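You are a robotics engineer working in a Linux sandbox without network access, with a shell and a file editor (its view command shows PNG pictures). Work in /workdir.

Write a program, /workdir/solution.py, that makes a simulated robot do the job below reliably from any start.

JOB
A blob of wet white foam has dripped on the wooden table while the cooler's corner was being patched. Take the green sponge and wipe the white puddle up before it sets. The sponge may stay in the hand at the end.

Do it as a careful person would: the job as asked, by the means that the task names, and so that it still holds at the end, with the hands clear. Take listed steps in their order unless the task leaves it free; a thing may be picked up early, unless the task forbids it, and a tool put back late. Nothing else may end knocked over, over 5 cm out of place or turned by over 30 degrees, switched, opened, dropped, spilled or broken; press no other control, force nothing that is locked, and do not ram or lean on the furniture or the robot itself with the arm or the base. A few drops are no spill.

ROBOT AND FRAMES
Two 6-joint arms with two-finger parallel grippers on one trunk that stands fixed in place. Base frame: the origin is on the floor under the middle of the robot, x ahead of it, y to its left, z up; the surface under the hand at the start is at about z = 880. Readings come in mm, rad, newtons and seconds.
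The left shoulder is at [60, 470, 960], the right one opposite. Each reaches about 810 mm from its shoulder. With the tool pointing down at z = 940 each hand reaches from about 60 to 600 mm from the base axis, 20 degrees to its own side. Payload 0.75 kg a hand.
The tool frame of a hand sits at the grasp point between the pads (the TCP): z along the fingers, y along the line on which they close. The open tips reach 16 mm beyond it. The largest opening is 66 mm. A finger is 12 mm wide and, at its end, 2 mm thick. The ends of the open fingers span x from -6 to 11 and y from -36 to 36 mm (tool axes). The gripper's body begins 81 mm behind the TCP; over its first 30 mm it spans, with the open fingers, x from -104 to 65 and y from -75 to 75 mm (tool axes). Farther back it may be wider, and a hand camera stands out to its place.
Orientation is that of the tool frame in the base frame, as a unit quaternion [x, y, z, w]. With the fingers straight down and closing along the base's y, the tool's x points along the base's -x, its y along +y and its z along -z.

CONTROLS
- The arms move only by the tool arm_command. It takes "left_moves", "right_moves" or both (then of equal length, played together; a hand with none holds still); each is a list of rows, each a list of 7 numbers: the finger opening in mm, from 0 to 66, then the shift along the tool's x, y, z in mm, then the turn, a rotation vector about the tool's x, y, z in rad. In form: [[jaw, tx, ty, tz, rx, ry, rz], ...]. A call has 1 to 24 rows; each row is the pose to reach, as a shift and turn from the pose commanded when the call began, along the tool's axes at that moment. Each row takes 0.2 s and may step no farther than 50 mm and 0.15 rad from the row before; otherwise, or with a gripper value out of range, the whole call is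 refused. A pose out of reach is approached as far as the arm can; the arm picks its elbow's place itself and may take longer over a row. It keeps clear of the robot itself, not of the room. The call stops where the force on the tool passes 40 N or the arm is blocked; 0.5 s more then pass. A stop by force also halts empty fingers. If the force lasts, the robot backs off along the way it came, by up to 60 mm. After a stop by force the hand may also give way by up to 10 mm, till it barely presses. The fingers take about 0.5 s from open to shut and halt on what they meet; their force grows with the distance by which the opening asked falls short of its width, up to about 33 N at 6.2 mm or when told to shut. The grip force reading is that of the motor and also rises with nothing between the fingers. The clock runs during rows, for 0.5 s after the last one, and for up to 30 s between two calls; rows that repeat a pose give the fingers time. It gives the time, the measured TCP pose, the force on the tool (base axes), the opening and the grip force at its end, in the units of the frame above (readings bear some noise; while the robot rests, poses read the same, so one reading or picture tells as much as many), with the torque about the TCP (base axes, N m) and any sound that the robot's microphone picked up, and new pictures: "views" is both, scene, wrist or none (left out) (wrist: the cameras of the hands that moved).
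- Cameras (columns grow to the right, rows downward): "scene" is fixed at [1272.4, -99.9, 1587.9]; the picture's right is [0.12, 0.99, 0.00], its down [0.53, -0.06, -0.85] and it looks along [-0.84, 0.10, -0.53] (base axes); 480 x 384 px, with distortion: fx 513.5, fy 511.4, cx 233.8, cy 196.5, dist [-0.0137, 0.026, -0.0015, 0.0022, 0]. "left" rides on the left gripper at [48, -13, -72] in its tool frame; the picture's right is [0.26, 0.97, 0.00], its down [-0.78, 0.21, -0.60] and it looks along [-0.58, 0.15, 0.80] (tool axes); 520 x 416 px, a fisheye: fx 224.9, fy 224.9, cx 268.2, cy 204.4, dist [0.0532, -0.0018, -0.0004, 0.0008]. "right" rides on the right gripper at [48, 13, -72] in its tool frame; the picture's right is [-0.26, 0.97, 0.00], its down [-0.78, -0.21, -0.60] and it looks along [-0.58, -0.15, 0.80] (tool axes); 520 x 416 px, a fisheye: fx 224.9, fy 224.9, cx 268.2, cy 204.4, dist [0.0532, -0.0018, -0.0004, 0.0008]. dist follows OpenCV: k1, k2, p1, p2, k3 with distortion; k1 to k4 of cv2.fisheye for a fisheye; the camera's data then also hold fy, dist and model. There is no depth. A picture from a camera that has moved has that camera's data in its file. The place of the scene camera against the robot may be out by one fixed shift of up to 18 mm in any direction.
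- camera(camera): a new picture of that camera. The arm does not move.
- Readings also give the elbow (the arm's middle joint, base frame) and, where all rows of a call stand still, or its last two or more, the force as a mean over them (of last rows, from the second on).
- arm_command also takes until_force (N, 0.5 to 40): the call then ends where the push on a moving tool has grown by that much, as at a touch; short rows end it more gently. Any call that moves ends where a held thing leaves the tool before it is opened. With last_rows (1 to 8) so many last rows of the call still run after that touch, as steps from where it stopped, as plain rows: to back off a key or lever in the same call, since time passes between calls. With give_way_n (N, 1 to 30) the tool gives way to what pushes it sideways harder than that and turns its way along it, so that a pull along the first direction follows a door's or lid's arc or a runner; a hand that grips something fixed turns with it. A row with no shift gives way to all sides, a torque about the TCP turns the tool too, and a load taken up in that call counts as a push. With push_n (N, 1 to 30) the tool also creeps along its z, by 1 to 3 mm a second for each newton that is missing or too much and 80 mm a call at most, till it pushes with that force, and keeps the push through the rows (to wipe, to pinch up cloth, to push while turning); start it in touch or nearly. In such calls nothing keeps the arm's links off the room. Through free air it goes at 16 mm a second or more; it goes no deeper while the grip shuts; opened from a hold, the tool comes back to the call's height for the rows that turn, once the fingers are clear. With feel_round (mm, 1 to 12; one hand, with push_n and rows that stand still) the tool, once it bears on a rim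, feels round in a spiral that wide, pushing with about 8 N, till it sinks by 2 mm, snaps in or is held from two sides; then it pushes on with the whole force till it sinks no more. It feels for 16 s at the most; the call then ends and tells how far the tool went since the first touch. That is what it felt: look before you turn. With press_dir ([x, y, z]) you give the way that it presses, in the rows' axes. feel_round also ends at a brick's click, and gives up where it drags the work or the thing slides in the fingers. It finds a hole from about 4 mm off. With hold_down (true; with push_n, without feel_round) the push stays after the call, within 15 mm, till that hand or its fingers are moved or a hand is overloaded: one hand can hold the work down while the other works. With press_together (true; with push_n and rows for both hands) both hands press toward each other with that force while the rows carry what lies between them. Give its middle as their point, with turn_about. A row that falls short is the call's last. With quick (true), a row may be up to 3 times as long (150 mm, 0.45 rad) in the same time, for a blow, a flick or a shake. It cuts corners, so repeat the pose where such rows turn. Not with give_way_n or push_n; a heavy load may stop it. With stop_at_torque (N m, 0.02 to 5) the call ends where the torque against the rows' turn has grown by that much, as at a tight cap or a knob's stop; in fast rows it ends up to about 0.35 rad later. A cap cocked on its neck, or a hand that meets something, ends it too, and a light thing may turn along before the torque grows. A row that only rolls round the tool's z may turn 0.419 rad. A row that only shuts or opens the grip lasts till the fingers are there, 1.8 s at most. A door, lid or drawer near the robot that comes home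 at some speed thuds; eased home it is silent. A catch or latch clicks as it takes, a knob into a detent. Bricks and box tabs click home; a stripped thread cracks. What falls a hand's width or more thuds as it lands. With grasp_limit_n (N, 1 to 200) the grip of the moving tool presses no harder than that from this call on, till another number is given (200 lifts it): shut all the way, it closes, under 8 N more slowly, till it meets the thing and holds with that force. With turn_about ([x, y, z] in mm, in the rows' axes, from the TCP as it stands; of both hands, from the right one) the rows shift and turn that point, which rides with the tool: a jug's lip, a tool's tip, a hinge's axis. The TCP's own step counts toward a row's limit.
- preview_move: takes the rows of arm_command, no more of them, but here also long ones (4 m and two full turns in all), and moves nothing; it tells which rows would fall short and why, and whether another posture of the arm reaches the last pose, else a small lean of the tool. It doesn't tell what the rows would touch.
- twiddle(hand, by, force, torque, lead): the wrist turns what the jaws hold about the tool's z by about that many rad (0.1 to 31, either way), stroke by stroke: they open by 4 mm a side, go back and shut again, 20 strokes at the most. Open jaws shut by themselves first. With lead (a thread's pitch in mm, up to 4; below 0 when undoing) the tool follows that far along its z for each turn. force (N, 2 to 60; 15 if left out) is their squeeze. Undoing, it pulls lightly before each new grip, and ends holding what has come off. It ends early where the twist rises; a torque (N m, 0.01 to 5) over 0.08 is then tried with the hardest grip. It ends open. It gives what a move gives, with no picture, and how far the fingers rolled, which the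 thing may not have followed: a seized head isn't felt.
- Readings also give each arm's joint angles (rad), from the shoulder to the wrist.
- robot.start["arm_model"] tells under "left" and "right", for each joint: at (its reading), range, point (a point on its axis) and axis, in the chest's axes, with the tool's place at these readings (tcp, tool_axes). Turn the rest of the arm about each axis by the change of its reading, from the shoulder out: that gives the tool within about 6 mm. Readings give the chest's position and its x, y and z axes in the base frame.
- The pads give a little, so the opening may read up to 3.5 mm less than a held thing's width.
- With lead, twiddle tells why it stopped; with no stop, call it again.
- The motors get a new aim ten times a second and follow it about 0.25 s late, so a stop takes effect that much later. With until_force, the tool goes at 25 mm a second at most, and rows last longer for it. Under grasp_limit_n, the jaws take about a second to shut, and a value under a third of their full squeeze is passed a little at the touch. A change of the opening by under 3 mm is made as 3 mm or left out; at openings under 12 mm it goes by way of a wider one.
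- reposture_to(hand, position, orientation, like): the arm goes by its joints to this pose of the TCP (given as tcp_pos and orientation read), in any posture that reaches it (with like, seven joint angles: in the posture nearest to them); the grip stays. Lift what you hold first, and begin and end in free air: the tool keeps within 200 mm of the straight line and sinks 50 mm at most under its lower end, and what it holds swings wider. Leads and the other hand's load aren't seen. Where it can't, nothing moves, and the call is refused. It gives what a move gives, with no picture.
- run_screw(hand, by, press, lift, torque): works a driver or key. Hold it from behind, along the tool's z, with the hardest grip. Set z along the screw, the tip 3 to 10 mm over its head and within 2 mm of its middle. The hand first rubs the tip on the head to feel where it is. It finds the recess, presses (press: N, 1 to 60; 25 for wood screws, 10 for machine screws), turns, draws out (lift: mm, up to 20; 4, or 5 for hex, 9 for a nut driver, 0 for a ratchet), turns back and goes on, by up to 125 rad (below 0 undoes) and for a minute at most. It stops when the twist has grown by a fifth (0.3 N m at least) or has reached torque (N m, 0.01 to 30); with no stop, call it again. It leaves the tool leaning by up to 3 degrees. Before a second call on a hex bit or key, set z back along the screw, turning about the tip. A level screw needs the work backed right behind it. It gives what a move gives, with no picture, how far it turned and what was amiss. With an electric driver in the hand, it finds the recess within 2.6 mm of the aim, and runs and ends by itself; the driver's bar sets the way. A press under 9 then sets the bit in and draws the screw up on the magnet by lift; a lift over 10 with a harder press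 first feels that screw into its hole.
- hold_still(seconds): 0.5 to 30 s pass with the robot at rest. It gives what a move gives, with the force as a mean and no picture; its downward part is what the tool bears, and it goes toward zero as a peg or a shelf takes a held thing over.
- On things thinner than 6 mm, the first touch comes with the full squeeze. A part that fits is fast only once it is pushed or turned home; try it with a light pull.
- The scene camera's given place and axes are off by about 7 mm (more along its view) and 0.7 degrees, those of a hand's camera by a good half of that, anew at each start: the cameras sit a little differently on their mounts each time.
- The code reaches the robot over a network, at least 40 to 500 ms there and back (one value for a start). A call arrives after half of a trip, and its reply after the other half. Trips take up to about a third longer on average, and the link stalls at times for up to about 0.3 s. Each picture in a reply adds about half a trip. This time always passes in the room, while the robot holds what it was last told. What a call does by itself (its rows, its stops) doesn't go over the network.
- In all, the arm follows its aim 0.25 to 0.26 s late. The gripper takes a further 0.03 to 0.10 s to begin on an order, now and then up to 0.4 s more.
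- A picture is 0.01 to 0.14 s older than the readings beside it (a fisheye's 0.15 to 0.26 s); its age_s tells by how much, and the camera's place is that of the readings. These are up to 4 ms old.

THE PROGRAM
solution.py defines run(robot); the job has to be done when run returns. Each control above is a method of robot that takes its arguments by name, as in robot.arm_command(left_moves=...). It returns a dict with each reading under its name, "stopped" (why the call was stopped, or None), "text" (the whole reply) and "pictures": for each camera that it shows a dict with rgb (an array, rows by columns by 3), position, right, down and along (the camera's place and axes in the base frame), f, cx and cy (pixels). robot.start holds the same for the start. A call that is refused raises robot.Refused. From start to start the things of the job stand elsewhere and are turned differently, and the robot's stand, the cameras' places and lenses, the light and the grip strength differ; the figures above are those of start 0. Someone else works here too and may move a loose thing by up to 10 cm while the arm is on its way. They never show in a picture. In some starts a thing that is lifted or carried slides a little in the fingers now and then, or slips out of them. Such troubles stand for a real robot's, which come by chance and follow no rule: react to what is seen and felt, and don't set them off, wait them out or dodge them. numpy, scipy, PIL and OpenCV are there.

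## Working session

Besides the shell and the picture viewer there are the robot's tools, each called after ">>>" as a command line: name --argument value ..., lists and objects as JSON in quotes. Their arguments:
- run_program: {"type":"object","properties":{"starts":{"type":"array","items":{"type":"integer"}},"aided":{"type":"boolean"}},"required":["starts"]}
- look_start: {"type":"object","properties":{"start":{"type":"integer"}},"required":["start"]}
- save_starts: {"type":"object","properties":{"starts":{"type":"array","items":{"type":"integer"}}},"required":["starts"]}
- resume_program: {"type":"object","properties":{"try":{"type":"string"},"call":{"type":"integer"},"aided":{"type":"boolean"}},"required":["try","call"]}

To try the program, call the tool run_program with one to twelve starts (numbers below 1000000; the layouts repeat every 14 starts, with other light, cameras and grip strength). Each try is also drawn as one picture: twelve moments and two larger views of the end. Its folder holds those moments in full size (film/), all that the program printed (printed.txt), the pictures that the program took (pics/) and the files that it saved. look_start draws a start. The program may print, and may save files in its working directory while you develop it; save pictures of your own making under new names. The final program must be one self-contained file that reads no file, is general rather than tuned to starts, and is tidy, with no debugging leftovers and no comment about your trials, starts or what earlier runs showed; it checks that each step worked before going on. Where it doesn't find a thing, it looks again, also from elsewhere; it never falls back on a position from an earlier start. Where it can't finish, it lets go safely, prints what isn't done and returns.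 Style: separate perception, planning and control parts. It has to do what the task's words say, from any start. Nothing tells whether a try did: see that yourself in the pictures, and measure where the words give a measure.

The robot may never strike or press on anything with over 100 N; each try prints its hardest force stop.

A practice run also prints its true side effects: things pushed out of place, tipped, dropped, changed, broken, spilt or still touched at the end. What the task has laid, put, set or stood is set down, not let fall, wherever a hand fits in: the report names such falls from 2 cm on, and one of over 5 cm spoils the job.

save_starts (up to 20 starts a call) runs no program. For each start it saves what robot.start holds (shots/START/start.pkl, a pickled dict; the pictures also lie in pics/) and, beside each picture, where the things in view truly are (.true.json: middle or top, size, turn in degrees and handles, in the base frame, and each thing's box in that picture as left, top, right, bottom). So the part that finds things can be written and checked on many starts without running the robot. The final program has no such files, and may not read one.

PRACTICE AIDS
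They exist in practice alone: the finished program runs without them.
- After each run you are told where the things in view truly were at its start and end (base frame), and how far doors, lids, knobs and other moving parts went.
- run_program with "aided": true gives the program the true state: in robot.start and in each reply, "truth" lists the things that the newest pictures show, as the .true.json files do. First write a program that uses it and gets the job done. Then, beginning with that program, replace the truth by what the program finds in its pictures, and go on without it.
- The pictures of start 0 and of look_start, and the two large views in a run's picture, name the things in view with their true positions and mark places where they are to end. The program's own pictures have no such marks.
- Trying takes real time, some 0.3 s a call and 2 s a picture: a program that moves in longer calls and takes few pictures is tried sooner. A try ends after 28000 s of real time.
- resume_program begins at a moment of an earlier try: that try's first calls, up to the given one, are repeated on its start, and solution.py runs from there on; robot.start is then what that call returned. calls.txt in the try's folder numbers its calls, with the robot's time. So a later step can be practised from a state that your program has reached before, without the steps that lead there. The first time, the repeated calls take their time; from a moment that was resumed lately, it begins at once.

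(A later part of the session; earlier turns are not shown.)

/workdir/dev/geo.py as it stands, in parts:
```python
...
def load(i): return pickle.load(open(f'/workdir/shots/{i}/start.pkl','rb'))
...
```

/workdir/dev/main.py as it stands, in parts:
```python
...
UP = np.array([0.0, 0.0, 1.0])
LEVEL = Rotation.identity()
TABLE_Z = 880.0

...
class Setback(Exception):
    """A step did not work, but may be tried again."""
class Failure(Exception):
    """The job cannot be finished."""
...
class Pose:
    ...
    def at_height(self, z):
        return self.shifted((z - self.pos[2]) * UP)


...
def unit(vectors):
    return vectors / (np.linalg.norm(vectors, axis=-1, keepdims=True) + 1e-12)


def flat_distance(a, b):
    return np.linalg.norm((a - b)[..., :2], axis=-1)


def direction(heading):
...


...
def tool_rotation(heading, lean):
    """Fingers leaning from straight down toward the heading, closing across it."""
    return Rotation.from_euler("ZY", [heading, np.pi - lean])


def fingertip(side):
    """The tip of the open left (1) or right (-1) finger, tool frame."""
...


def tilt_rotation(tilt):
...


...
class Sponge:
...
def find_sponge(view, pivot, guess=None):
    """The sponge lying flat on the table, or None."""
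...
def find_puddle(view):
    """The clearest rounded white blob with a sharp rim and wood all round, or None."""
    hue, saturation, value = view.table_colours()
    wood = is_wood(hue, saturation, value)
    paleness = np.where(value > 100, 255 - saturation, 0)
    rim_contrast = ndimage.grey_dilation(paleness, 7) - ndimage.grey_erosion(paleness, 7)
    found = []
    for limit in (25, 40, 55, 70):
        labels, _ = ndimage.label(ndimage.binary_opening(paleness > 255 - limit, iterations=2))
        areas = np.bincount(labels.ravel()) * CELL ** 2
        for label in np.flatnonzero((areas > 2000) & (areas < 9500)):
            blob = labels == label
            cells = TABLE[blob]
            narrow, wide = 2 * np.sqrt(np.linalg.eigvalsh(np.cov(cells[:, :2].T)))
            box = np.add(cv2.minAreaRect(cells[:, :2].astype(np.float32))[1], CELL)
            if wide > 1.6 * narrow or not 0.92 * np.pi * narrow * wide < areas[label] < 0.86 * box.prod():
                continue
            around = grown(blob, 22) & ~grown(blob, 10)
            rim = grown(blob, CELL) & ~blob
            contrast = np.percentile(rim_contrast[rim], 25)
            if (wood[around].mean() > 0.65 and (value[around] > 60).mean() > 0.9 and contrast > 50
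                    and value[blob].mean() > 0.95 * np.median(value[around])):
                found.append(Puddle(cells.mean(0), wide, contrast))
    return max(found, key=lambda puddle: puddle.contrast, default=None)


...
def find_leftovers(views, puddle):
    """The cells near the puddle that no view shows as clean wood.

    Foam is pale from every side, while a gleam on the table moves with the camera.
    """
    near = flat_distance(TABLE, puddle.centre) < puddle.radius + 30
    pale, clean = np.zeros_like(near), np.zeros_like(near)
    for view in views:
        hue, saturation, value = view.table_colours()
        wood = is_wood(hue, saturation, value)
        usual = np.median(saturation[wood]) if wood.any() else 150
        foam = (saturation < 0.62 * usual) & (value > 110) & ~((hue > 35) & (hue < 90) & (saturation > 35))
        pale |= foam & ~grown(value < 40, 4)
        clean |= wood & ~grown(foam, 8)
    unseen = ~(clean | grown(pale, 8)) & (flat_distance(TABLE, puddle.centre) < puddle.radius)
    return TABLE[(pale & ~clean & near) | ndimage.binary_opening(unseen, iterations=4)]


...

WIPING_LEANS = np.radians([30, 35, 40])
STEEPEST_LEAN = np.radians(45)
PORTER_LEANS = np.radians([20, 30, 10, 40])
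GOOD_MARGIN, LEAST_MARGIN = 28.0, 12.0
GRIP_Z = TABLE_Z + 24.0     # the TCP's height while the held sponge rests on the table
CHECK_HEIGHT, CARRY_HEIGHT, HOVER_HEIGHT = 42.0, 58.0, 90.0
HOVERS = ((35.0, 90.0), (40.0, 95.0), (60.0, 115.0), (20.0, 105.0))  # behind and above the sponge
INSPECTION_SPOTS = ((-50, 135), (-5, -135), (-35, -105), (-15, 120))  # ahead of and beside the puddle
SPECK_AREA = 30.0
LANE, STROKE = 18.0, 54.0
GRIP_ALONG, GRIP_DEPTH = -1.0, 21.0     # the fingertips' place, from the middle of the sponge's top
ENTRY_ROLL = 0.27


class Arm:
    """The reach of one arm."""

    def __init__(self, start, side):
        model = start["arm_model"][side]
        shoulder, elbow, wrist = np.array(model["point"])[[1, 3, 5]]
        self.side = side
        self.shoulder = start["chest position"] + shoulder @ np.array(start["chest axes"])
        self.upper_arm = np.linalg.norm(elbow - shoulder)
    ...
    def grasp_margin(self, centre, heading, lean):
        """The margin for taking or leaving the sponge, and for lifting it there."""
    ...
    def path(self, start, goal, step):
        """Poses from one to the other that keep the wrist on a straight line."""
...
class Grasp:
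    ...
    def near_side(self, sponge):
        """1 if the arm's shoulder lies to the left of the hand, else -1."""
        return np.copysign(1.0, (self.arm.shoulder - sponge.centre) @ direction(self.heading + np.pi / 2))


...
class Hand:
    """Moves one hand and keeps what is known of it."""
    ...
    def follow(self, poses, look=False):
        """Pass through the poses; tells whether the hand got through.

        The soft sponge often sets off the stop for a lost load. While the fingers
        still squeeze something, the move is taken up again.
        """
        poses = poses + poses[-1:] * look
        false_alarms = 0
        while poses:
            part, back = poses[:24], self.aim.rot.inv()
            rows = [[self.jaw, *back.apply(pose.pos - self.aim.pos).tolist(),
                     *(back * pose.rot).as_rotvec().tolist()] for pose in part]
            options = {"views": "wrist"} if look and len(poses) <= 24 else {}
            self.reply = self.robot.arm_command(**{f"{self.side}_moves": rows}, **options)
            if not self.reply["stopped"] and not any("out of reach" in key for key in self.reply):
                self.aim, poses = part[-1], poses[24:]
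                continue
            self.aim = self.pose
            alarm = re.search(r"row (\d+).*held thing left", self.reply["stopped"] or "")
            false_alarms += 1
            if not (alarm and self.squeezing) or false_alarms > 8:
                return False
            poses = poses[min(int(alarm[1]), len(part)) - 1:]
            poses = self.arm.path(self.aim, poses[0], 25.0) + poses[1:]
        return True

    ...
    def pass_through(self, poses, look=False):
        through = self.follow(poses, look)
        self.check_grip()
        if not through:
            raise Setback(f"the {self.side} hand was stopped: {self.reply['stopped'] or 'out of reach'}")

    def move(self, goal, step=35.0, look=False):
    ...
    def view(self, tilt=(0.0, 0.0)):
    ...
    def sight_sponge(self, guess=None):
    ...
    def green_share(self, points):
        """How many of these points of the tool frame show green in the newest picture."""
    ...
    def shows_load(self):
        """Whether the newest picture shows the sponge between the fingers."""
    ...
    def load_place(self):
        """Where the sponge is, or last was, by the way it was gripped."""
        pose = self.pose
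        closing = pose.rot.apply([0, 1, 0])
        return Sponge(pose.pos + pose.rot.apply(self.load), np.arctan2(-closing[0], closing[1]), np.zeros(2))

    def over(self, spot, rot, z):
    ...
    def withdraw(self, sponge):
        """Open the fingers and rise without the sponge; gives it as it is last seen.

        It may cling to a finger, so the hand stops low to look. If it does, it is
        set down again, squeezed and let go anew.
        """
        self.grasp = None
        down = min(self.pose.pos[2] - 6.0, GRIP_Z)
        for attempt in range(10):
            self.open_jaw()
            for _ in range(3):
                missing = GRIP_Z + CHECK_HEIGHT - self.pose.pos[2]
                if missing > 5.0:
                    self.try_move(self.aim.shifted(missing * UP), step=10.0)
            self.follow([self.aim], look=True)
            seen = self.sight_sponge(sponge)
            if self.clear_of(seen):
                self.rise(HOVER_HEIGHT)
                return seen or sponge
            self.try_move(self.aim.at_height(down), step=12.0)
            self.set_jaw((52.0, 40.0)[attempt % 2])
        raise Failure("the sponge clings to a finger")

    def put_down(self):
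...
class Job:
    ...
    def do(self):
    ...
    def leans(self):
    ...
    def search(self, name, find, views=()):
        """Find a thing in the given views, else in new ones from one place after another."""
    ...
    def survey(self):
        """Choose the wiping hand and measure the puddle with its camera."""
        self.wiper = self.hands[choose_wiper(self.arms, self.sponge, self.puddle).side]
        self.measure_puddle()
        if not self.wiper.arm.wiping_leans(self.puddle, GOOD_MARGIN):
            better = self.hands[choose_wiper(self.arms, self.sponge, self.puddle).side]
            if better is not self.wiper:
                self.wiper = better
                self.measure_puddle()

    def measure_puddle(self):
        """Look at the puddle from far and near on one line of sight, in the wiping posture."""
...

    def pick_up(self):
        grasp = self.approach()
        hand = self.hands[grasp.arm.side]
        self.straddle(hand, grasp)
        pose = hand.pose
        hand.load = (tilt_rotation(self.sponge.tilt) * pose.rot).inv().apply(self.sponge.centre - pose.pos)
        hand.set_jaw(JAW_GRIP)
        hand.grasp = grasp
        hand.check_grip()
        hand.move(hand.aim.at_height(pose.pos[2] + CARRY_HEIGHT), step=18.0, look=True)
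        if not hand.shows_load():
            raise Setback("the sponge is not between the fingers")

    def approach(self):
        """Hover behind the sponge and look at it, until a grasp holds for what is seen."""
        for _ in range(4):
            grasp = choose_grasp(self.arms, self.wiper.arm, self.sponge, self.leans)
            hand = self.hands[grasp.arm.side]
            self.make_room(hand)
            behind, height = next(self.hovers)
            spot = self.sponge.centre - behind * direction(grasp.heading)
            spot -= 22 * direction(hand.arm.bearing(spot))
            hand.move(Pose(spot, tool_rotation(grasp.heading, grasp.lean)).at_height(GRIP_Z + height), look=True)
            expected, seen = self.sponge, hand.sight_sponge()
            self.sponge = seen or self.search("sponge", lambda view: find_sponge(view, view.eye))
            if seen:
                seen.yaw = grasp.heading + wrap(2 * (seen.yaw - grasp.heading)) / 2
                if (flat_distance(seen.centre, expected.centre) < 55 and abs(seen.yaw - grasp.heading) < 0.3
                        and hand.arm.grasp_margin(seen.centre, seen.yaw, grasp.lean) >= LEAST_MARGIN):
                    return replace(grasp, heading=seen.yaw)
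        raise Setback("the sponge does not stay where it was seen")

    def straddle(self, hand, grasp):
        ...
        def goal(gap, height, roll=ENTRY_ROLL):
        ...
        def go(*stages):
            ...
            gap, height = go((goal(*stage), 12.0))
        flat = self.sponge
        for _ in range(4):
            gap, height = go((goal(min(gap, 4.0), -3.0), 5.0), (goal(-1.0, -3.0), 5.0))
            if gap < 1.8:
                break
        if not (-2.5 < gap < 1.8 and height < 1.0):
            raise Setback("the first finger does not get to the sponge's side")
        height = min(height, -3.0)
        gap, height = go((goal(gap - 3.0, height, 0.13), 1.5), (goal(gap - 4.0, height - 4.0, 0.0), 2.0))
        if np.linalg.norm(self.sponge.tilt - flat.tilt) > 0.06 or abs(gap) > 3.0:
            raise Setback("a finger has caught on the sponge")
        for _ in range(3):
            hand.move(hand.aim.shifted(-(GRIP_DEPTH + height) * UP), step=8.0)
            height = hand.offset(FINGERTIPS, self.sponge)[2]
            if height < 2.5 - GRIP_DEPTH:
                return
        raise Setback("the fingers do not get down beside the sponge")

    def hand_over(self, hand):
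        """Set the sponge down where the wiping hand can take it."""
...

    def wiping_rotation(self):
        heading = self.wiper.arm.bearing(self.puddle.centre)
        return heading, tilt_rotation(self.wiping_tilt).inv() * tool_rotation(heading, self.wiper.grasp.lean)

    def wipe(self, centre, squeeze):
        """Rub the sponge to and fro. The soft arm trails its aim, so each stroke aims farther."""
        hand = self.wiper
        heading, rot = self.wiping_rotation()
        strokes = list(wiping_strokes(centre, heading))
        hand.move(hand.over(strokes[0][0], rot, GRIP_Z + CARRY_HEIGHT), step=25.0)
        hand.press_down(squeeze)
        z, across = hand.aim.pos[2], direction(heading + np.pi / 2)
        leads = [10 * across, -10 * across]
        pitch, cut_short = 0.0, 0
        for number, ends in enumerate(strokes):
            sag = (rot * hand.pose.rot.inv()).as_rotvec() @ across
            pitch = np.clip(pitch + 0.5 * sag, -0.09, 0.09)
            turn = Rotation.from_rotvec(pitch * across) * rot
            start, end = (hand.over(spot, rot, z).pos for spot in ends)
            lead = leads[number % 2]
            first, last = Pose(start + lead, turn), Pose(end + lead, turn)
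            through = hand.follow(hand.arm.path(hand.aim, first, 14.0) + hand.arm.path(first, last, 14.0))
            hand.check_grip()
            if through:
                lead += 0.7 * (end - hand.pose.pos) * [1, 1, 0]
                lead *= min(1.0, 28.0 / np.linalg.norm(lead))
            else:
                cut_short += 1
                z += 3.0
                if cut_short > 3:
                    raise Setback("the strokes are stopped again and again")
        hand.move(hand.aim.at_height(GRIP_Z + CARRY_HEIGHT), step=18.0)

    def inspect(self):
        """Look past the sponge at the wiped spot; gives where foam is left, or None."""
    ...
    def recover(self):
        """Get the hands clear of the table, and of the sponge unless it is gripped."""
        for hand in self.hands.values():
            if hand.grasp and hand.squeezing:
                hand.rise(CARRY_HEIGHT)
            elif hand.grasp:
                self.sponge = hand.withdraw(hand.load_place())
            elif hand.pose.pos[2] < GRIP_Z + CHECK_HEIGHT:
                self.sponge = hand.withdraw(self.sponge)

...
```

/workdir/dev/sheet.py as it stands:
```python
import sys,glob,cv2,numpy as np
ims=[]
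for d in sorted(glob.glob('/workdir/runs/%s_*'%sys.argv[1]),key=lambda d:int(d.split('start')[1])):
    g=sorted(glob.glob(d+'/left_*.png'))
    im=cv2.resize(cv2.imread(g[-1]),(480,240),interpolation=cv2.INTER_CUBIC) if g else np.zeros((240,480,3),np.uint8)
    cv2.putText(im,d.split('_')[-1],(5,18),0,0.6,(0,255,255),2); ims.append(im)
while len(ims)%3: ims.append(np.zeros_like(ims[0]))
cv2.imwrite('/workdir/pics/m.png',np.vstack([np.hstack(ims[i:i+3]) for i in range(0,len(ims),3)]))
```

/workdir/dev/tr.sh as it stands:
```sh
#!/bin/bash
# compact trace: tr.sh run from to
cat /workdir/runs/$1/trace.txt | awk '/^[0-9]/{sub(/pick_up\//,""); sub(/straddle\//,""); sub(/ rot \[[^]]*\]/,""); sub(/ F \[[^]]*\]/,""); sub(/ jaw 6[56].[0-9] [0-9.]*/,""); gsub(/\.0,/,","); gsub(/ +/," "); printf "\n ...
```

```bash
cd /workdir; cp dev/main.py dev/main_v4.py; python dev/summ.py 026 | cut -c1-200; python dev/sheet.py 026; n=$(grep -A1 DROP runs/026_start46/trace.txt | tail -1 | cut -d' ' -f1); W=190 dev/tr.sh 026_start46 $n $((n+42)) | grep -v "set_jaw\|press_down" | cut -c1-190
```

```text
026_start42 t200 lr puddle ['605.6 102.2'] left ['0'] drift [17.  3.  4.] moved 6 hooks 1 stops 1 gf 7.8-10.1 | the sponge has left the fingers. 
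026_start44 t222 lr puddle ['550.6 46.2'] left ['0'] drift [6. 4. 3.] moved 8 hooks 0 stops 5 gf 6.9-11.9 | the sponge has left the fingers. 
026_start45 t124 lr puddle ['549.9 -6.5'] left ['0'] drift [ 4. 10.] moved 7 hooks 0 stops 4 gf 7.9-12.1 |  
026_start46 t158 l puddle ['550.4 51.3'] left ['0'] drift [3. 1. 3.] moved 7 hooks 1 stops 0 gf 0.1-9.6 | the sponge has left the fingers. the sponge has moved or tilted. the sponge has moved or tilte
026_start47 t138 lr puddle ['553.7 42.8'] left ['72', '4'] drift [5. 1. 9.] moved 5 hooks 1 stops 3 gf 7.0-11.2 |  
026_start48 t122 r puddle ['550.4 0.4'] left ['0'] drift [0. 6.] moved 10 hooks 0 stops 4 gf 8.4-10.9 | the sponge has left the fingers. 
026_start49 t117 l puddle ['502.9 92.5'] left ['124', '0'] drift [3. 5.] moved 10 hooks 0 stops 1 gf 0.0-9.9 | the sponge has left the fingers. 
026_start53 t188 lr puddle ['552.4 53.4'] left ['0'] drift [5. 2. 3.] moved 11 hooks 0 stops 3 gf 7.1-9.9 | the sponge has left the fingers. 
17 42.0 l wipe aim [512.4 15.8 962. ] err [-1.9 -0.5 2.8] jaw 35.0 0.1 T [501, 7, 896.0] 912.0
18 43.2 l wipe/check_grip aim [512.4 15.8 962. ] err [-1.7 -0.5 2.9] jaw 35.0 0.0 T [501, 7, 896.0] 912.0
21 47.3 l recover/withdraw aim [512.4 15.8 962. ] err [-0.2 -0.7 1.7] T [501, 7, 896.0] 912.0 sp '-47.4', ([ 0.3, -3. ]), '0.15')  A [ 8.9 -11.7 37.1] tw 6.8 ro 1.6 clear True True
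22 48.6 l recover/withdraw/rise aim [512.4 15.8 994. ] err [-0.8 -0.1 1.4] T [501, 7, 896.0] 912.0
23 50.1 l approach aim [ 448.7 67.1 1019. ] err [ 0.9 -1.3 -16.4] T [501, 7, 896.0] 912.0 sp '132.6', ([ 0.7, -2.7]), '0.13')  A [ 73.7 -68. 77.2] tw -0.1 ro 2.4
24 52.8 l go aim [480.9 -1.9 986.8] err [-1.2 1.7 1.5] T [501, 7, 896.0] 912.0 sp '-46.8', ([ 0.3, -3. ]), '0.18')  A [-5.2 19.9 54.6] tw -0.1 ro 14.9
25 54.5 l go aim [486.1 -3.6 951.6] err [-2. 0.6 2.1] T [501, 7, 896.0] 912.0 sp '-47.0', ([ 0.5, -2.8]), '0.23')  A [ 0.4 18.2 19. ] tw -0.2 ro 15.2
26 55.9 l go aim [492.5 4.6 938.6] err [-0.6 -1.5 -0.7] T [501, 7, 896.0] 912.0 sp '-47.3', ([ 1.1, -2.2]), '0.23')  A [1.7 8.9 7.2] tw 0.3 ro 15.4
27 58.0 l go aim [498. 13.4 928.2] err [ -1.3 -2.2 -11.8] T [503, 8, 899.0] 918.0 sponge None 
28 59.4 l recover/withdraw aim [498. 13.4 957.8] err [ -2.4 0.4 -27. ] T [501, 10, 898.0] 915.0
29 60.6 l recover/withdraw aim [498. 13.4 973. ] err [ -1.5 0.4 -26.3] T [501, 9, 896.0] 912.0
30 61.7 l recover/withdraw aim [498. 13.4 973. ] err [ -1.5 0.1 -25.6] T [501, 9, 896.0] 912.0 sp '-48.6', ([ 0.5, -2.8]), '0.18')  A [-1.3 -0.8 12.7] tw 1.0 ro 15.5 clear True False
31 62.9 l recover/withdraw/rise aim [498. 13.4 994. ] err [ -1. -0.4 -26.5] T [501, 9, 896.0] 912.0
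32 64.2 l approach aim [ 475.5 41.8 1009. ] err [ 0. -2. -17.3] T [501, 9, 896.0] 912.0 sp '131.3', ([ 0.8, -3. ]), '0.14')  A [ 34.7 -66.9 64.9] tw -0.3 ro 2.4
33 66.2 l go aim [479.7 0.6 989.1] err [-0.6 1.7 3.4] T [501, 9, 896.0] 912.0 sp '-48.3', ([ 0.1, -2.9]), '0.18')  A [-5.2 20.4 58.1] tw -0.2 ro 14.8
34 68.0 l go aim [485.2 -0.8 950.5] err [-1.1 0.6 4.1] T [501, 9, 896.0] 912.0 sp '-48.5', ([ 0.3, -2.9]), '0.21')  A [ 1.2 17.3 19.9] tw 0.4 ro 15.4
35 69.5 l go aim [490.9 6.9 936.5] err [-0.5 -1.5 4.3] T [501, 9, 896.0] 912.0 sp '-48.8', ([ 1.1, -2.4]), '0.21')  A [1.2 9.5 7. ] tw 0.2 ro 15.6
36 71.3 l go aim [497.4 15.7 926.3] err [-1.8 -1.8 -7.2] T [501, 10, 896.0] 912.0 sp '-48.6', ([ 1.2, -1.9]), '0.24')  A [ -2. 1.1 -15.1] tw -0.6 ro 15.1
37 74.6 l go aim [504.3 21.3 913.8] err [-1.1 -1.9 -5.7] T [506, 13, 901.0] 922.0 sponge None 
38 76.2 l recover/withdraw aim [504.3 21.3 951.7] err [ -2.9 0.6 -27.4] T [504, 16, 916.0] 938.0
39 77.5 l recover/withdraw aim [504.3 21.3 973.4] err [ -2.5 0.2 -27.3] T [505, 15, 938.0] 959.0
40 78.7 l recover/withdraw aim [504.3 21.3 973.4] err [ -2.2 0.3 -26.4] T [505, 15, 939.0] 960.0 sponge None  clear False False
41 80.8 l recover/withdraw aim [504.3 21.3 902.1] err [ 0.6 -1.6 7.6] T [508, 14, 902.0] 924.0
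45 87.2 l recover/withdraw aim [504.3 21.3 941.2] err [ -2.6 0.9 -21.7] T [506, 14, 896.0] 912.0
46 88.5 l recover/withdraw aim [504.3 21.3 967.7] err [ -2.2 0.3 -26.8] T [506, 14, 896.0] 912.0
47 89.4 l recover/withdraw aim [504.3 21.3 972.8] err [ -2.5 0.3 -27.3] T [506, 14, 896.0] 912.0
48 90.6 l recover/withdraw aim [504.3 21.3 972.8] err [ -1.8 0.3 -26.2] T [506, 14, 896.0] 912.0 sp '-50.5', ([ 0.6, -2.8]), '0.16')  A [-4.6 0.3 20.4] tw 1.9 ro -0.2 clear True True
49 91.8 l recover/withdraw/rise aim [504.3 21.3 994. ] err [ -1.5 -0.1 -27.5] T [506, 14, 896.0] 912.0
50 93.1 l approach aim [470.7 57.7 994. ] err [ 0.4 -1.2 -17.4] T [506, 14, 896.0] 912.0 sp '129.3', ([ 0.6, -2.9]), '0.11')  A [ 49.4 -69.2 50.4] tw -0.2 ro 1.7
51 95.3 l go aim [484.4 6.4 989. ] err [-0.7 1.3 2.2] T [506, 14, 896.0] 912.0 sp '-49.9', ([-0.2, -3.1]), '0.19')  A [-5.7 20.1 56.9] tw 0.0 ro 15.4
52 97.1 l go aim [490.2 4.3 951.2] err [-2.6 0.5 1.7] T [506, 14, 896.0] 912.0 sp '-50.3', ([ 0.6, -2.9]), '0.26')  A [ 0.2 19.1 18.4] tw -0.1 ro 15.6
53 98.6 l go aim [497.8 12.6 938.6] err [-1.4 -1.3 -0.6] T [506, 14, 896.0] 912.0 sp '-50.6', ([ 1. , -2.4]), '0.25')  A [1.6 8.1 4.1] tw 0.3 ro 15.4
54 100.2 l go aim [503.3 20.5 931.4] err [-2.3 -2. -9. ] T [506, 14, 896.0] 912.0 sp '-50.9', ([ 0.9, -2. ]), '0.22')  A [ -1.3 0.9 -11.4] tw -0.1 ro 14.9
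55 103.5 l go aim [510.2 26.1 919. ] err [-1.5 -1. -2.8] T [511, 17, 896.0] 912.0 sp '-53.1', ([ 1.2, -3. ]), '0.18')  A [ -0.9 0. -10.1] tw 2.1 ro 1.1
56 104.7 l straddle aim [510.2 26.1 908.2] err [-0.8 -1.5 5.4] T [512, 17, 896.0] 912.0
57 105.8 l straddle aim [510.2 26.1 899.2] err [-0.3 -2.1 8.4] T [512, 17, 896.0] 912.0
58 106.8 l straddle aim [510.2 26.1 896.2] err [-0.4 -2.1 8.3] T [512, 17, 896.0] 912.0
```

```bash
cd /workdir; cat > dev/entries.py <<'EOF'
import sys,glob,re,numpy as np
out=[]
for b in sys.argv[1:]:
  for d in sorted(glob.glob('/workdir/runs/%s_*'%b),key=lambda d:int(d.split('start')[1])):
    cur=None; seq=[]; seqs=[]
    for l in open(d+'/trace.txt'):
        if l[0].isdigit():
            cur=l.split()[3]
            if not cur.endswith('go') and seq: seqs.append(seq); seq=[]
        elif cur and cur.endswith('go'):
            if 'sponge None' in l: seq.append('None')
            m=re.match(r'\s+A \[(.*?)\]',l)
            if m: seq.append('%.0f/%.0f/%.0f'%tuple(map(float,m[1].split())))
    for s in seqs: out.append(d.split('/')[-1].replace('_start',':')+' '+' '.join(s[2:]))
for i in range(0,len(out),3): print(''.join(o.ljust(52) for o in out[i:i+3]))
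EOF
python dev/entries.py 023 024 025 026
```

```text
023:14 -0/10/5 -3/2/-7 -4/-1/-14                    023:14 -0/11/4 -3/0/-4 -3/0/-9                      023:15 2/8/5 -2/0/-6 -3/-1/-13                      
023:15 -2/6/6 -3/2/-9 -1/-0/-12                     023:16 1/9/6 -0/-0/-5 -3/2/-10                      023:16 -2/10/2 -0/1/-4 2/0/-4                       
023:17 4/9/10 -0/0/-3 -3/1/-9                       023:17 -1/9/5 -1/1/-7 -3/2/-12                      023:18 -1/7/6 -2/1/-6 -2/-0/-13                     
023:19 0/10/5 -4/1/-8 -0/2/-13                      023:19 -2/10/1 -0/1/-5 -0/0/-7                      023:20 -2/8/3 -3/4/-7 -2/2/-4 2/1/-7                
024:21 -2/10/20 -0/1/-2 -1/0/-5                     024:22 2/11/4 -1/1/-5 1/-0/-10                      024:23 2/7/8 2/0/-2 1/-0/-8                         
024:24 -1/12/6 -0/1/-4 0/-0/-6                      024:25 -0/11/19 1/0/-3 0/2/-9                       024:25 0/9/6 -2/0/-4 -4/0/-14                       
024:26 -0/8/6 -3/2/-6 -5/1/-12                      024:27 4/7/11 1/0/-5 1/-0/-8                        024:27 -1/13/5 -3/1/-6 -2/0/-11                     
025:28 -0/10/5 -4/1/-7 -3/-1/-14                    025:28 -2/10/7 -1/1/-6 -1/-0/-11                    025:29 1/8/6 -1/0/-5 -3/-1/-13                      
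025:29 -0/8/6 -1/1/-5 0/-0/-10                      025:30 0/10/7 -0/-0/-5 -1/-0/-10                    025:30 -1/8/5 -2/1/-8 -0/0/-8                       
025:31 -0/9/6 1/0/-4 0/0/-10                        025:31 -1/11/3 -2/1/-6 -0/0/-8                      025:32 -2/7/4 -4/1/-8 -4/0/-12                      
025:33 1/10/6 -4/1/-9 -2/-0/-14                     025:33 -2/10/1 -2/1/-4 -2/0/-6                      025:34 -3/11/0 -2/1/-3 -2/0/-5                      
025:35 -1/12/18 0/1/-2 1/-0/-6                      025:36 1/11/3 1/0/-4 1/-0/-8                        025:37 3/6/12 -1/1/-5 -1/0/-9                       
025:38 -1/15/2 -1/0/-3 -0/-1/-6                     025:39 -2/11/21 -0/1/-3 -2/1/-9                     025:39 -0/9/5 -2/1/-7 -2/0/-14                      
026:42 -0/10/5 -4/1/-8 -3/-1/-15                    026:42 0/9/6 -4/1/-9 -3/0/-14                       026:42 3/9/10 -0/1/-4 -3/2/-10                      
026:44 2/8/6 -2/-0/-6 -2/-0/-11                     026:44 2/9/4 -3/1/-6 -0/0/-7                        026:44 3/8/10 0/0/-8 1/1/-9                         
026:45 1/8/4 -1/1/-3 -1/0/-9                        026:45 -2/12/18 -0/0/-3 0/-0/-6                     026:46 0/10/5 -2/1/-6 -2/0/-14                      
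026:46 2/9/7 None                                   026:46 1/10/7 -2/1/-15 None                         026:46 2/8/4 -1/1/-11 -1/0/-10                      
026:47 2/8/8 -4/0/-8 -3/0/-12                       026:47 0/7/9 -2/1/-8 -0/1/-12                       026:48 -2/11/3 -2/1/-5 -1/0/-9                      
026:48 -2/10/4 -0/1/-3 0/-0/-6                      026:49 0/13/8 -0/1/-4 -1/2/-6                       026:49 3/10/12 -1/-0/-5 -3/2/-9                     
026:53 -1/11/21 -0/1/-3 1/-0/-8                     026:53 -1/10/3 -3/1/-5 -2/0/-10                     026:53 0/9/7 -1/1/-7 -1/0/-10                       
```

```bash
cd /workdir; python - <<'EOF'
import cv2,glob,numpy as np
rows=[]
for r in ('026_start47','026_start49'):
    g=sorted(glob.glob(f'runs/{r}/left_*.png'))
    a,b=cv2.imread(g[0]),cv2.imread(g[-1])
    rows.append(cv2.resize(np.hstack([a,b[:,-120:]]),None,fx=2.6,fy=2.6,interpolation=cv2.INTER_CUBIC))
cv2.imwrite('pics/m.png',np.vstack(rows))
EOF
```

```text
(no output)
```

View /workdir/pics/m.png

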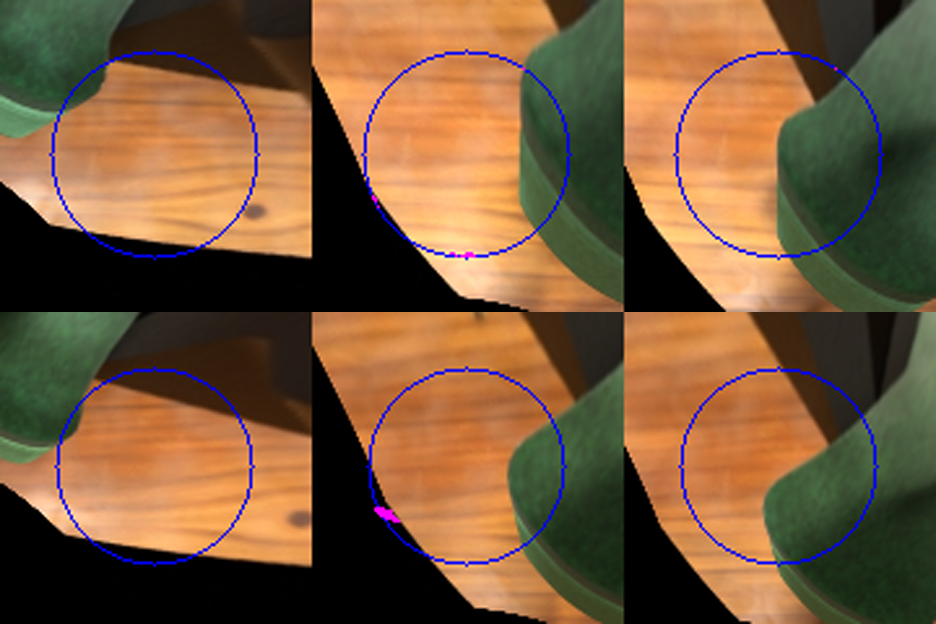

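```bash
cd /workdir; cat > dev/t8.py <<'EOF'
import sys,glob,pickle,numpy as np
sys.path.insert(0,'/workdir/dev'); import main as M
st=pickle.load(open('/workdir/shots/0/start.pkl','rb'))
class R: start=st
sh=[];stop=[0,0]
for d in sorted(glob.glob('/workdir/runs/02[3-6]_*')):
    for r in pickle.load(open(d+'/log.pkl','rb')):
        if r['stopped'] and (r['tag'].endswith('pick_up') or r['tag'].endswith('inspect') or r['tag'].endswith('go')): stop[bool(r['pictures'])]+=1
        if r['tag'].endswith('pick_up') and r['pictures'] and r[r['side']+'_grip_force']>2:
            h=M.Hand(R,r['side']); h.reply=r; h.eyes=r['eyes']
            sh.append(h.green_share(M.FINGERTIPS + np.mgrid[0:1, -10:11:4, -6:7:3].reshape(3, -1).T))
print(len(sh),np.sort(sh)[:8].round(2),'stopped calls without/with pictures',stop)
EOF
python dev/t8.py; python - <<'EOF'
import re,collections
s=open('/workdir/dev/main.py').read()
c=collections.Counter(re.findall(r'[A-Za-z_]\w+',s))
names=set(re.findall(r'def (\w+)',s))|set(n for l in re.findall(r'^([A-Z_, ]+) =',s,re.M) for n in re.findall(r'\w+',l))
print([n for n in names if c[n]<2]); print([(i+1,len(l)) for i,l in enumerate(s.split('\n')) if len(l)>104])
EOF
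sed -n '/^class Job/,/def make_room/p' dev/main.py; grep -l "STOP" runs/0[01]*/trace.txt | xargs grep -h "STOP" | grep -v "wipe \|set_jaw" | awk '{print $4}' | sort | uniq -c
```

```text
58 [1. 1. 1. 1. 1. 1. 1. 1.] stopped calls without/with pictures [0, 1]
['LEVEL', 'run']
[(346, 106), (391, 107), (493, 106), (619, 105), (703, 109), (859, 107), (876, 113), (881, 108), (918, 105), (938, 109), (957, 106)]
class Job:
    """The steps of the job, each checked before the next."""

    def __init__(self, robot):
        self.robot = robot
        self.hands = {side: Hand(robot, side) for side in ("left", "right")}
        self.arms = [hand.arm for hand in self.hands.values()]
        self.overview = [View.of(robot.start["pictures"]["scene"]),
                         *(hand.view() for hand in self.hands.values())]
        self.sponge = self.puddle = self.wiper = None
        self.wiping_tilt = np.zeros(2)
        self.hovers = itertools.cycle(HOVERS)

    def do(self):
        self.sponge = self.search("sponge", lambda view: find_sponge(view, view.eye), self.overview)
        self.puddle = self.search("puddle", find_puddle, self.overview)
        surveyed, target, rounds = False, None, 0
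        for _ in range(16):
            try:
                carrier = next((hand for hand in self.hands.values() if hand.grasp), None)
                if not surveyed:
                    self.survey()
                    surveyed, target = True, self.puddle.centre
                elif carrier is None:
                    self.pick_up()
                elif carrier is not self.wiper or carrier.grasp.lean not in self.leans:
                    self.hand_over(carrier)
                else:
                    self.wipe(target, 10.0 + 3.0 * rounds)
                    leftover = self.inspect()
                    if leftover is None:
                        return
                    rounds += 1
                    if rounds == 3:
                        raise Failure("the table still looks pale where the puddle was")
                    offset = leftover - self.puddle.centre
                    target = self.puddle.centre + unit(offset) * min(np.linalg.norm(offset), 14.0)
            except Setback as setback:
                print(f"Trying again: {setback}.")
                self.recover()
        raise Failure("too many setbacks")

    @property
    def leans(self):
        leans = usable_leans(self.wiper.arm, self.puddle)
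        if not leans:
            raise Failure("the puddle lies out of reach")
        return leans

    def make_room(self, hand):
      1 pick_up
```

```bash
cd /workdir; python - <<'EOF'
p='dev/main.py'; s=open(p).read()
def rep(a,b):
    global s
    assert s.count(a)==1,(a,s.count(a)); s=s.replace(a,b)
rep("LEVEL = Rotation.identity()\n","")

a=s.index("WIPING_LEANS = "); b=s.index("class Arm:")
s=s[:a]+'''WIPING_LEANS = np.radians([30, 35, 40])
STEEPEST_LEAN = np.radians(45)
PORTER_LEANS = np.radians([20, 30, 10, 40])     # for merely moving the sponge
GOOD_MARGIN, LEAST_MARGIN = 28.0, 12.0          # within the arm's reach

GRIP_Z = TABLE_Z + 24.0                     # the TCP's height while the held sponge lies on the table
CARRY_HEIGHT, HOVER_HEIGHT = 58.0, 90.0     # above GRIP_Z
CLEAR_Z = TABLE_Z + 52.0                    # a fingertip this high is off the lying sponge
GRIP_ALONG, GRIP_DEPTH = -1.0, 21.0         # the fingertips' place from the middle of the sponge's top
ENTRY_ROLL = 0.27                           # of the hand, while its first finger goes down
HOVERS = ((35, 90), (40, 95), (60, 115), (20, 105))     # viewpoints behind and above the sponge

LANE, STROKE = 18.0, 54.0                   # the lanes' spacing, and half a stroke's length
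INSPECTION_SPOTS = ((-50, 135), (-5, -135), (-35, -105), (-15, 120))    # ahead of and beside the puddle
SPECK_AREA = 30.0                           # less pale table than this counts as clean, mm^2


'''+s[b:]

rep('''            if wide > 1.6 * narrow or not 0.92 * np.pi * narrow * wide < areas[label] < 0.86 * box.prod():
''','''            ellipse = np.pi * narrow * wide
            if wide > 1.6 * narrow or not 0.92 * ellipse < areas[label] < 0.86 * box.prod():
''')
rep('''        foam = (saturation < 0.62 * usual) & (value > 110) & ~((hue > 35) & (hue < 90) & (saturation > 35))
''','''        greenish = (hue > 35) & (hue < 90) & (saturation > 35)
        foam = (saturation < 0.62 * usual) & (value > 110) & ~greenish
''')
rep('''        return np.copysign(1.0, (self.arm.shoulder - sponge.centre) @ direction(self.heading + np.pi / 2))
''','''        left = direction(self.heading + np.pi / 2)
        return np.copysign(1.0, (self.arm.shoulder - sponge.centre) @ left)
''')
rep('''            raise Setback(f"the {self.side} hand was stopped: {self.reply['stopped'] or 'out of reach'}")
''','''            reason = self.reply["stopped"] or "out of reach"
            raise Setback(f"the {self.side} hand was stopped: {reason}")
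''')
rep('''        return Sponge(pose.pos + pose.rot.apply(self.load), np.arctan2(-closing[0], closing[1]), np.zeros(2))
''','''        yaw = np.arctan2(-closing[0], closing[1])
        return Sponge(pose.pos + pose.rot.apply(self.load), yaw, np.zeros(2))
''')
rep('''        The soft sponge often sets off the stop for a lost load. While the fingers
''','''        A soft load can set off the stop for a lost one. As long as the fingers
''')
rep('''    @property
    def opening(self):''','''    @property
    def lowest_tip(self):
        pose = self.pose
        return pose.pos[2] + min(pose.rot.apply(fingertip(side))[2] for side in (1, -1))

    @property
    def opening(self):''')
rep("missing = GRIP_Z + CHECK_HEIGHT - self.pose.pos[2]","missing = CLEAR_Z + 2.0 * attempt - self.lowest_tip")
rep("seen = self.sight_sponge(sponge)\n","seen = self.sight_sponge(sponge) or self.sight_sponge()\n")
rep("elif hand.pose.pos[2] < GRIP_Z + CHECK_HEIGHT:","elif hand.lowest_tip < CLEAR_Z:")
rep('''        It may cling to a finger, so the hand stops low to look. If it does, it is
        set down again, squeezed and let go anew.
''','''        The open fingers barely clear it, so the hand stops low to see whether it
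        clings to them. If so, it is set down again, squeezed and let go anew.
''')
rep('''        hand.load = (tilt_rotation(self.sponge.tilt) * pose.rot).inv().apply(self.sponge.centre - pose.pos)
''','''        true_rot = tilt_rotation(self.sponge.tilt) * pose.rot
        hand.load = true_rot.inv().apply(self.sponge.centre - pose.pos)
''')
rep('''        if not hand.shows_load():
            raise Setback("the sponge is not between the fingers")
''','''        if not hand.shows_load():
            self.sponge = hand.put_down()
            raise Setback("the sponge is not well between the fingers")
''')
rep('''            hand.move(Pose(spot, tool_rotation(grasp.heading, grasp.lean)).at_height(GRIP_Z + height), look=True)
''','''            hover = Pose(spot, tool_rotation(grasp.heading, grasp.lean)).at_height(GRIP_Z + height)
            hand.move(hover, look=True)
''')
rep('''                if (flat_distance(seen.centre, expected.centre) < 55 and abs(seen.yaw - grasp.heading) < 0.3
                        and hand.arm.grasp_margin(seen.centre, seen.yaw, grasp.lean) >= LEAST_MARGIN):
''','''                if (flat_distance(seen.centre, expected.centre) < 55
                        and abs(seen.yaw - grasp.heading) < 0.3
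                        and hand.arm.grasp_margin(seen.centre, seen.yaw, grasp.lean) >= LEAST_MARGIN):
''')
rep('''        height = min(height, -3.0)
        gap, height = go((goal(gap - 3.0, height, 0.13), 1.5), (goal(gap - 4.0, height - 4.0, 0.0), 2.0))
''','''        height = np.clip(height, -7.0, -3.0)
        gap, height = go((goal(gap - 3.0, height, ENTRY_ROLL / 2), 1.5),
                         (goal(gap - 4.0, height - 4.0, 0.0), 2.0))
''')
rep('''        return heading, tilt_rotation(self.wiping_tilt).inv() * tool_rotation(heading, self.wiper.grasp.lean)
''','''        wanted = tool_rotation(heading, self.wiper.grasp.lean)
        return heading, tilt_rotation(self.wiping_tilt).inv() * wanted
''')
rep('''            through = hand.follow(hand.arm.path(hand.aim, first, 14.0) + hand.arm.path(first, last, 14.0))
''','''            poses = hand.arm.path(hand.aim, first, 14.0) + hand.arm.path(first, last, 14.0)
            through = hand.follow(poses)
''')

a=s.index("    def do(self):"); b=s.index("    @property\n    def leans(self):")
s=s[:a]+'''    def do(self):
        self.sponge = self.search("sponge", lambda view: find_sponge(view, view.eye), self.overview)
        self.puddle = self.search("puddle", find_puddle, self.overview)
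        for _ in range(16):
            try:
                if self.advance():
                    return
            except Setback as setback:
                print(f"Trying again: {setback}.")
                self.recover()
        raise Failure("there were too many setbacks")

    def advance(self):
        """Take the step that is due; tells whether the table is clean."""
        carrier = next((hand for hand in self.hands.values() if hand.grasp), None)
        if self.target is None:
            self.survey()
        elif carrier is None:
            self.pick_up()
        elif carrier is not self.wiper or carrier.grasp.lean not in self.leans:
            self.hand_over(carrier)
        else:
            return self.clean()
        return False

'''+s[b:]
rep('''        self.sponge = self.puddle = self.wiper = None
        self.wiping_tilt = np.zeros(2)
''','''        self.sponge = self.puddle = None
        self.wiper = None                   # the hand that is to wipe
        self.wiping_tilt = np.zeros(2)      # how far it leans from its readings over the puddle
        self.target = None                  # the middle of the next round of strokes
        self.rounds = 0
''')
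rep('''                self.wiper = better
                self.measure_puddle()
''','''                self.wiper = better
                self.measure_puddle()
        self.target = self.puddle.centre
''')
rep('''    def wiping_rotation(self):''','''    def clean(self):
        """Wipe and look; tells whether the foam is gone, and else aims the next round at it."""
        self.wipe(self.target, 10.0 + 3.0 * self.rounds)
        leftover = self.inspect()
        if leftover is None:
            return True
        self.rounds += 1
        if self.rounds == 3:
            raise Failure("the table still looks pale where the puddle was")
        offset = leftover - self.puddle.centre
        self.target = self.puddle.centre + unit(offset) * min(np.linalg.norm(offset), 14.0)
        return False

    def wiping_rotation(self):''')
rep('''    def pick_up(self):
''','''    def pick_up(self):
        """Grip the sponge across its width and lift it."""
''')
open(p,'w').write(s)
print([(i+1,len(l)) for i,l in enumerate(s.split('\n')) if len(l)>104])
EOF
cp dev/main.py solution.py; python -c "import solution"; python -m pyflakes solution.py 2>&1 | head
```

```text
[]
python3.13: No module named pyflakes
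```

>>> run_program --starts '[1400,1401,1402,1403,1404,1405,1406]'

```text
start 1400: the program ran to its end; ended at 121 s after 56 calls; force stops 0; side effects: none; picture: runs/027_start1400/film.png
truly, at the start (base frame, mm): sponge middle [389.0, -62.0, 896.0]
truly, at the end (base frame, mm): sponge middle [522.0, -8.0, 955.0]; sanding block middle [700.0, -150.0, 895.0], turned -80.0 degrees; bench brush middle [808.0, 85.0, 903.0], turned -86.0 degrees; hanging loop middle [784.0, 237.0, 883.0]; clear zip bag middle [878.0, -245.0, 882.0]; cotton rag middle [711.0, -400.0, 881.0], its own corners [[640.0, -300.0, 881.0], [627.0, -487.0, 882.0], [777.0, -492.0, 888.0], [787.0, -310.0, 883.0]], 95% lying open
truly, parts that move: cooler latch turns from 0 (shut) to 90 (open) degrees: -0 at the start, -0 to -0 on the way, -0 at the end; drain end carrying handle turns from 0 (shut) to 168 (open) degrees: -0 at the start, -0 to -0 on the way, -0 at the end; cooler lid turns from 0 (shut) to 100 (open) degrees: -0 at the start, -0 to -0 on the way, -0 at the end
The puddle is wiped up; the sponge is still in the hand.

start 1401: the program ran to its end; ended at 144 s after 65 calls; force stops 0; side effects: none; picture: runs/027_start1401/film.png
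truly, at the start (base frame, mm): sponge middle [381.0, -150.0, 896.0]; sanding block middle [700.0, -200.0, 895.0], turned -80.0 degrees
truly, at the end (base frame, mm): sponge middle [516.0, -47.0, 959.0]; crumb of old foam middle [725.0, 40.0, 883.0], turned 30.0 degrees; sanding block middle [700.0, -200.0, 895.0], turned -80.0 degrees; bench brush middle [808.0, 35.0, 903.0], turned -86.0 degrees; hanging loop middle [784.0, 187.0, 883.0]; plastic spreader middle [914.0, -138.0, 884.0], turned 28.0 degrees
truly, parts that move: cooler latch turns from 0 (shut) to 90 (open) degrees: -0 at the start, -0 to -0 on the way, -0 at the end; drain end carrying handle turns from 0 (shut) to 168 (open) degrees: -0 at the start, -0 to -0 on the way, -0 at the end; cooler lid turns from 0 (shut) to 100 (open) degrees: -0 at the start, -0 to -0 on the way, -0 at the end
The puddle is wiped up; the sponge is still in the hand.

start 1402: the program ran to its end; ended at 124 s after 58 calls; force stops 0; side effects: none; picture: runs/027_start1402/film.png
truly, at the start (base frame, mm): sponge middle [441.0, -196.0, 896.0]; sanding block middle [650.0, -200.0, 895.0], turned -80.0 degrees
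truly, at the end (base frame, mm): sponge middle [465.0, -38.0, 960.0]; sanding block middle [650.0, -200.0, 895.0], turned -80.0 degrees; bench brush middle [758.0, 35.0, 903.0], turned -86.0 degrees; hanging loop middle [734.0, 187.0, 883.0]; cotton rag middle [661.0, -450.0, 881.0], its own corners [[590.0, -350.0, 881.0], [577.0, -537.0, 882.0], [727.0, -542.0, 888.0], [737.0, -360.0, 883.0]], 95% lying open
truly, parts that move: cooler latch turns from 0 (shut) to 90 (open) degrees: -0 at the start, -0 to -0 on the way, -0 at the end; drain end carrying handle turns from 0 (shut) to 168 (open) degrees: -0 at the start, -0 to -0 on the way, -0 at the end; cooler lid turns from 0 (shut) to 100 (open) degrees: -0 at the start, -0 to -0 on the way, -0 at the end
The puddle is wiped up; the sponge is still in the hand.

start 1403: the program ran to its end; ended at 71 s after 34 calls; force stops 0; side effects: none; picture: runs/027_start1403/film.png
truly, at the start (base frame, mm): sponge middle [331.0, -98.0, 896.0]; sanding block middle [650.0, -250.0, 895.0], turned -80.0 degrees; crumb of old foam middle [675.0, -10.0, 883.0], turned 30.0 degrees
truly, at the end (base frame, mm): sponge middle [454.0, -89.0, 954.0]; crumb of old foam middle [675.0, -10.0, 883.0], turned 30.0 degrees; sanding block middle [650.0, -250.0, 895.0], turned -80.0 degrees; bench brush middle [758.0, -15.0, 903.0], turned -86.0 degrees; hanging loop middle [734.0, 137.0, 883.0]; cotton rag middle [661.0, -500.0, 881.0], its own corners [[590.0, -400.0, 881.0], [577.0, -587.0, 882.0], [727.0, -592.0, 888.0], [737.0, -410.0, 883.0]], 95% lying open
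truly, parts that move: cooler latch turns from 0 (shut) to 90 (open) degrees: -0 at the start, -0 to -0 on the way, -0 at the end; drain end carrying handle turns from 0 (shut) to 168 (open) degrees: -0 at the start, -0 to -0 on the way, -0 at the end; cooler lid turns from 0 (shut) to 100 (open) degrees: -0 at the start, -0 to -0 on the way, -0 at the end
Trying again: the left hand was stopped: out of reach.
The puddle is wiped up; the sponge is still in the hand.

start 1404: the program ran to its end; ended at 93 s after 40 calls; force stops 0; side effects: none; picture: runs/027_start1404/film.png
truly, at the start (base frame, mm): sponge middle [401.0, 6.0, 896.0]; sanding block middle [650.0, -200.0, 895.0], turned -80.0 degrees
truly, at the end (base frame, mm): sponge middle [454.0, -7.0, 936.0]; sanding block middle [650.0, -200.0, 895.0], turned -80.0 degrees; bench brush middle [758.0, 35.0, 903.0], turned -86.0 degrees; hanging loop middle [734.0, 187.0, 883.0]; cotton rag middle [661.0, -450.0, 881.0], its own corners [[590.0, -350.0, 881.0], [577.0, -537.0, 882.0], [727.0, -542.0, 888.0], [737.0, -360.0, 883.0]], 95% lying open; plastic spreader middle [864.0, -138.0, 884.0], turned 28.0 degrees
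truly, parts that move: cooler latch turns from 0 (shut) to 90 (open) degrees: -0 at the start, -0 to -0 on the way, -0 at the end; drain end carrying handle turns from 0 (shut) to 168 (open) degrees: -0 at the start, -0 to -0 on the way, -0 at the end; cooler lid turns from 0 (shut) to 100 (open) degrees: -0 at the start, -0 to -0 on the way, -0 at the end
The puddle is wiped up; the sponge is still in the hand.

start 1405: the program ran to its end; ended at 137 s after 61 calls; force stops 1, the hardest at 40 N; side effects: none; picture: runs/027_start1405/film.png
truly, at the start (base frame, mm): sponge middle [546.0, -133.0, 896.0]; sanding block middle [650.0, -200.0, 895.0], turned -80.0 degrees; crumb of old foam middle [675.0, 40.0, 883.0], turned 30.0 degrees
truly, at the end (base frame, mm): sponge middle [471.0, -36.0, 951.0]; crumb of old foam middle [675.0, 40.0, 883.0], turned 30.0 degrees; sanding block middle [650.0, -200.0, 895.0], turned -80.0 degrees; bench brush middle [758.0, 35.0, 903.0], turned -86.0 degrees; hanging loop middle [734.0, 187.0, 883.0]; cotton rag middle [661.0, -450.0, 881.0], its own corners [[590.0, -350.0, 881.0], [577.0, -537.0, 882.0], [727.0, -542.0, 888.0], [737.0, -360.0, 883.0]], 95% lying open
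truly, parts that move: cooler latch turns from 0 (shut) to 90 (open) degrees: -0 at the start, -0 to -0 on the way, -0 at the end; drain end carrying handle turns from 0 (shut) to 168 (open) degrees: -0 at the start, -0 to -0 on the way, -0 at the end; cooler lid turns from 0 (shut) to 100 (open) degrees: -0 at the start, -0 to -0 on the way, -0 at the end
The puddle is wiped up; the sponge is still in the hand.

start 1406: the program ran to its end; ended at 74 s after 34 calls; force stops 0; side effects: none; picture: runs/027_start1406/film.png
truly, at the start (base frame, mm): sponge middle [438.0, -246.0, 896.0]; sanding block middle [650.0, -250.0, 895.0], turned -80.0 degrees; cotton rag middle [661.0, -500.0, 881.0], its own corners [[590.0, -400.0, 881.0], [577.0, -587.0, 882.0], [727.0, -592.0, 888.0], [737.0, -410.0, 883.0]], 95% lying open; crumb of old foam middle [675.0, -10.0, 883.0], turned 30.0 degrees
truly, at the end (base frame, mm): sponge middle [455.0, 88.0, 953.0]; crumb of old foam middle [675.0, -10.0, 883.0], turned 30.0 degrees; hanging loop middle [734.0, 137.0, 883.0]; cooler latch middle [705.0, 312.0, 944.0], turned to -0.0 degrees (shut 0.0, open 90.0); bench brush middle [758.0, -15.0, 903.0], turned -86.0 degrees; sanding block middle [650.0, -250.0, 895.0], turned -80.0 degrees
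truly, parts that move: cooler latch turns from 0 (shut) to 90 (open) degrees: -0 at the start, -0 to -0 on the way, -0 at the end; drain end carrying handle turns from 0 (shut) to 168 (open) degrees: -0 at the start, -0 to -0 on the way, -0 at the end
The puddle is wiped up; the sponge is still in the hand.
```

```bash
cd /workdir; ls runs/027_start1403 runs/027_start1403/film; cut -c1-150 runs/027_start1403/calls.txt | head -24; cat > dev/ends.py <<'EOF'
import sys,glob,cv2,numpy as np
ims=[]
for b in sys.argv[1:]:
  for d in sorted(glob.glob('/workdir/runs/%s_*'%b),key=lambda d:int(d.split('start')[1])):
    f=cv2.imread(d+'/film.png'); a=cv2.resize(f[0:200,35:285],(250,200)); e=cv2.resize(f[400:600,995:1245],(250,200))
    im=np.hstack([a,e]); cv2.putText(im,d.split('start')[-1],(5,18),0,0.6,(0,255,255),2); ims.append(im)
while len(ims)%3: ims.append(np.zeros_like(ims[0]))
cv2.imwrite('/workdir/pics/m.png',np.vstack([np.hstack(ims[i:i+3]) for i in range(0,len(ims),3)]))
EOF
python dev/ends.py 027
```

```text
runs/027_start1403:
calls.txt
film
film.png
pics
printed.txt
solution.py

runs/027_start1403/film:
00_0s.png
01_5s.png
02_11s.png
03_24s.png
04_29s.png
05_36s.png
06_41s.png
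07_46s.png
08_51s.png
09_61s.png
10_68s.png
11_71s.png
1 2.6 s arm_command
2 5.0 s arm_command
3 7.2 s arm_command
4 10.5 s arm_command
5 12.6 s arm_command
6 13.9 s arm_command
7 15.4 s arm_command
8 16.9 s arm_command
9 20.5 s arm_command
10 21.8 s arm_command
11 23.7 s arm_command
12 25.2 s arm_command
13 26.1 s arm_command
14 28.9 s arm_command
15 30.1 s arm_command
16 30.9 s arm_command
17 31.7 s arm_command
18 32.6 s arm_command
19 33.4 s arm_command
20 35.8 s arm_command
21 38.4 s arm_command
22 41.0 s arm_command
23 43.5 s arm_command
24 46.1 s arm_command
```

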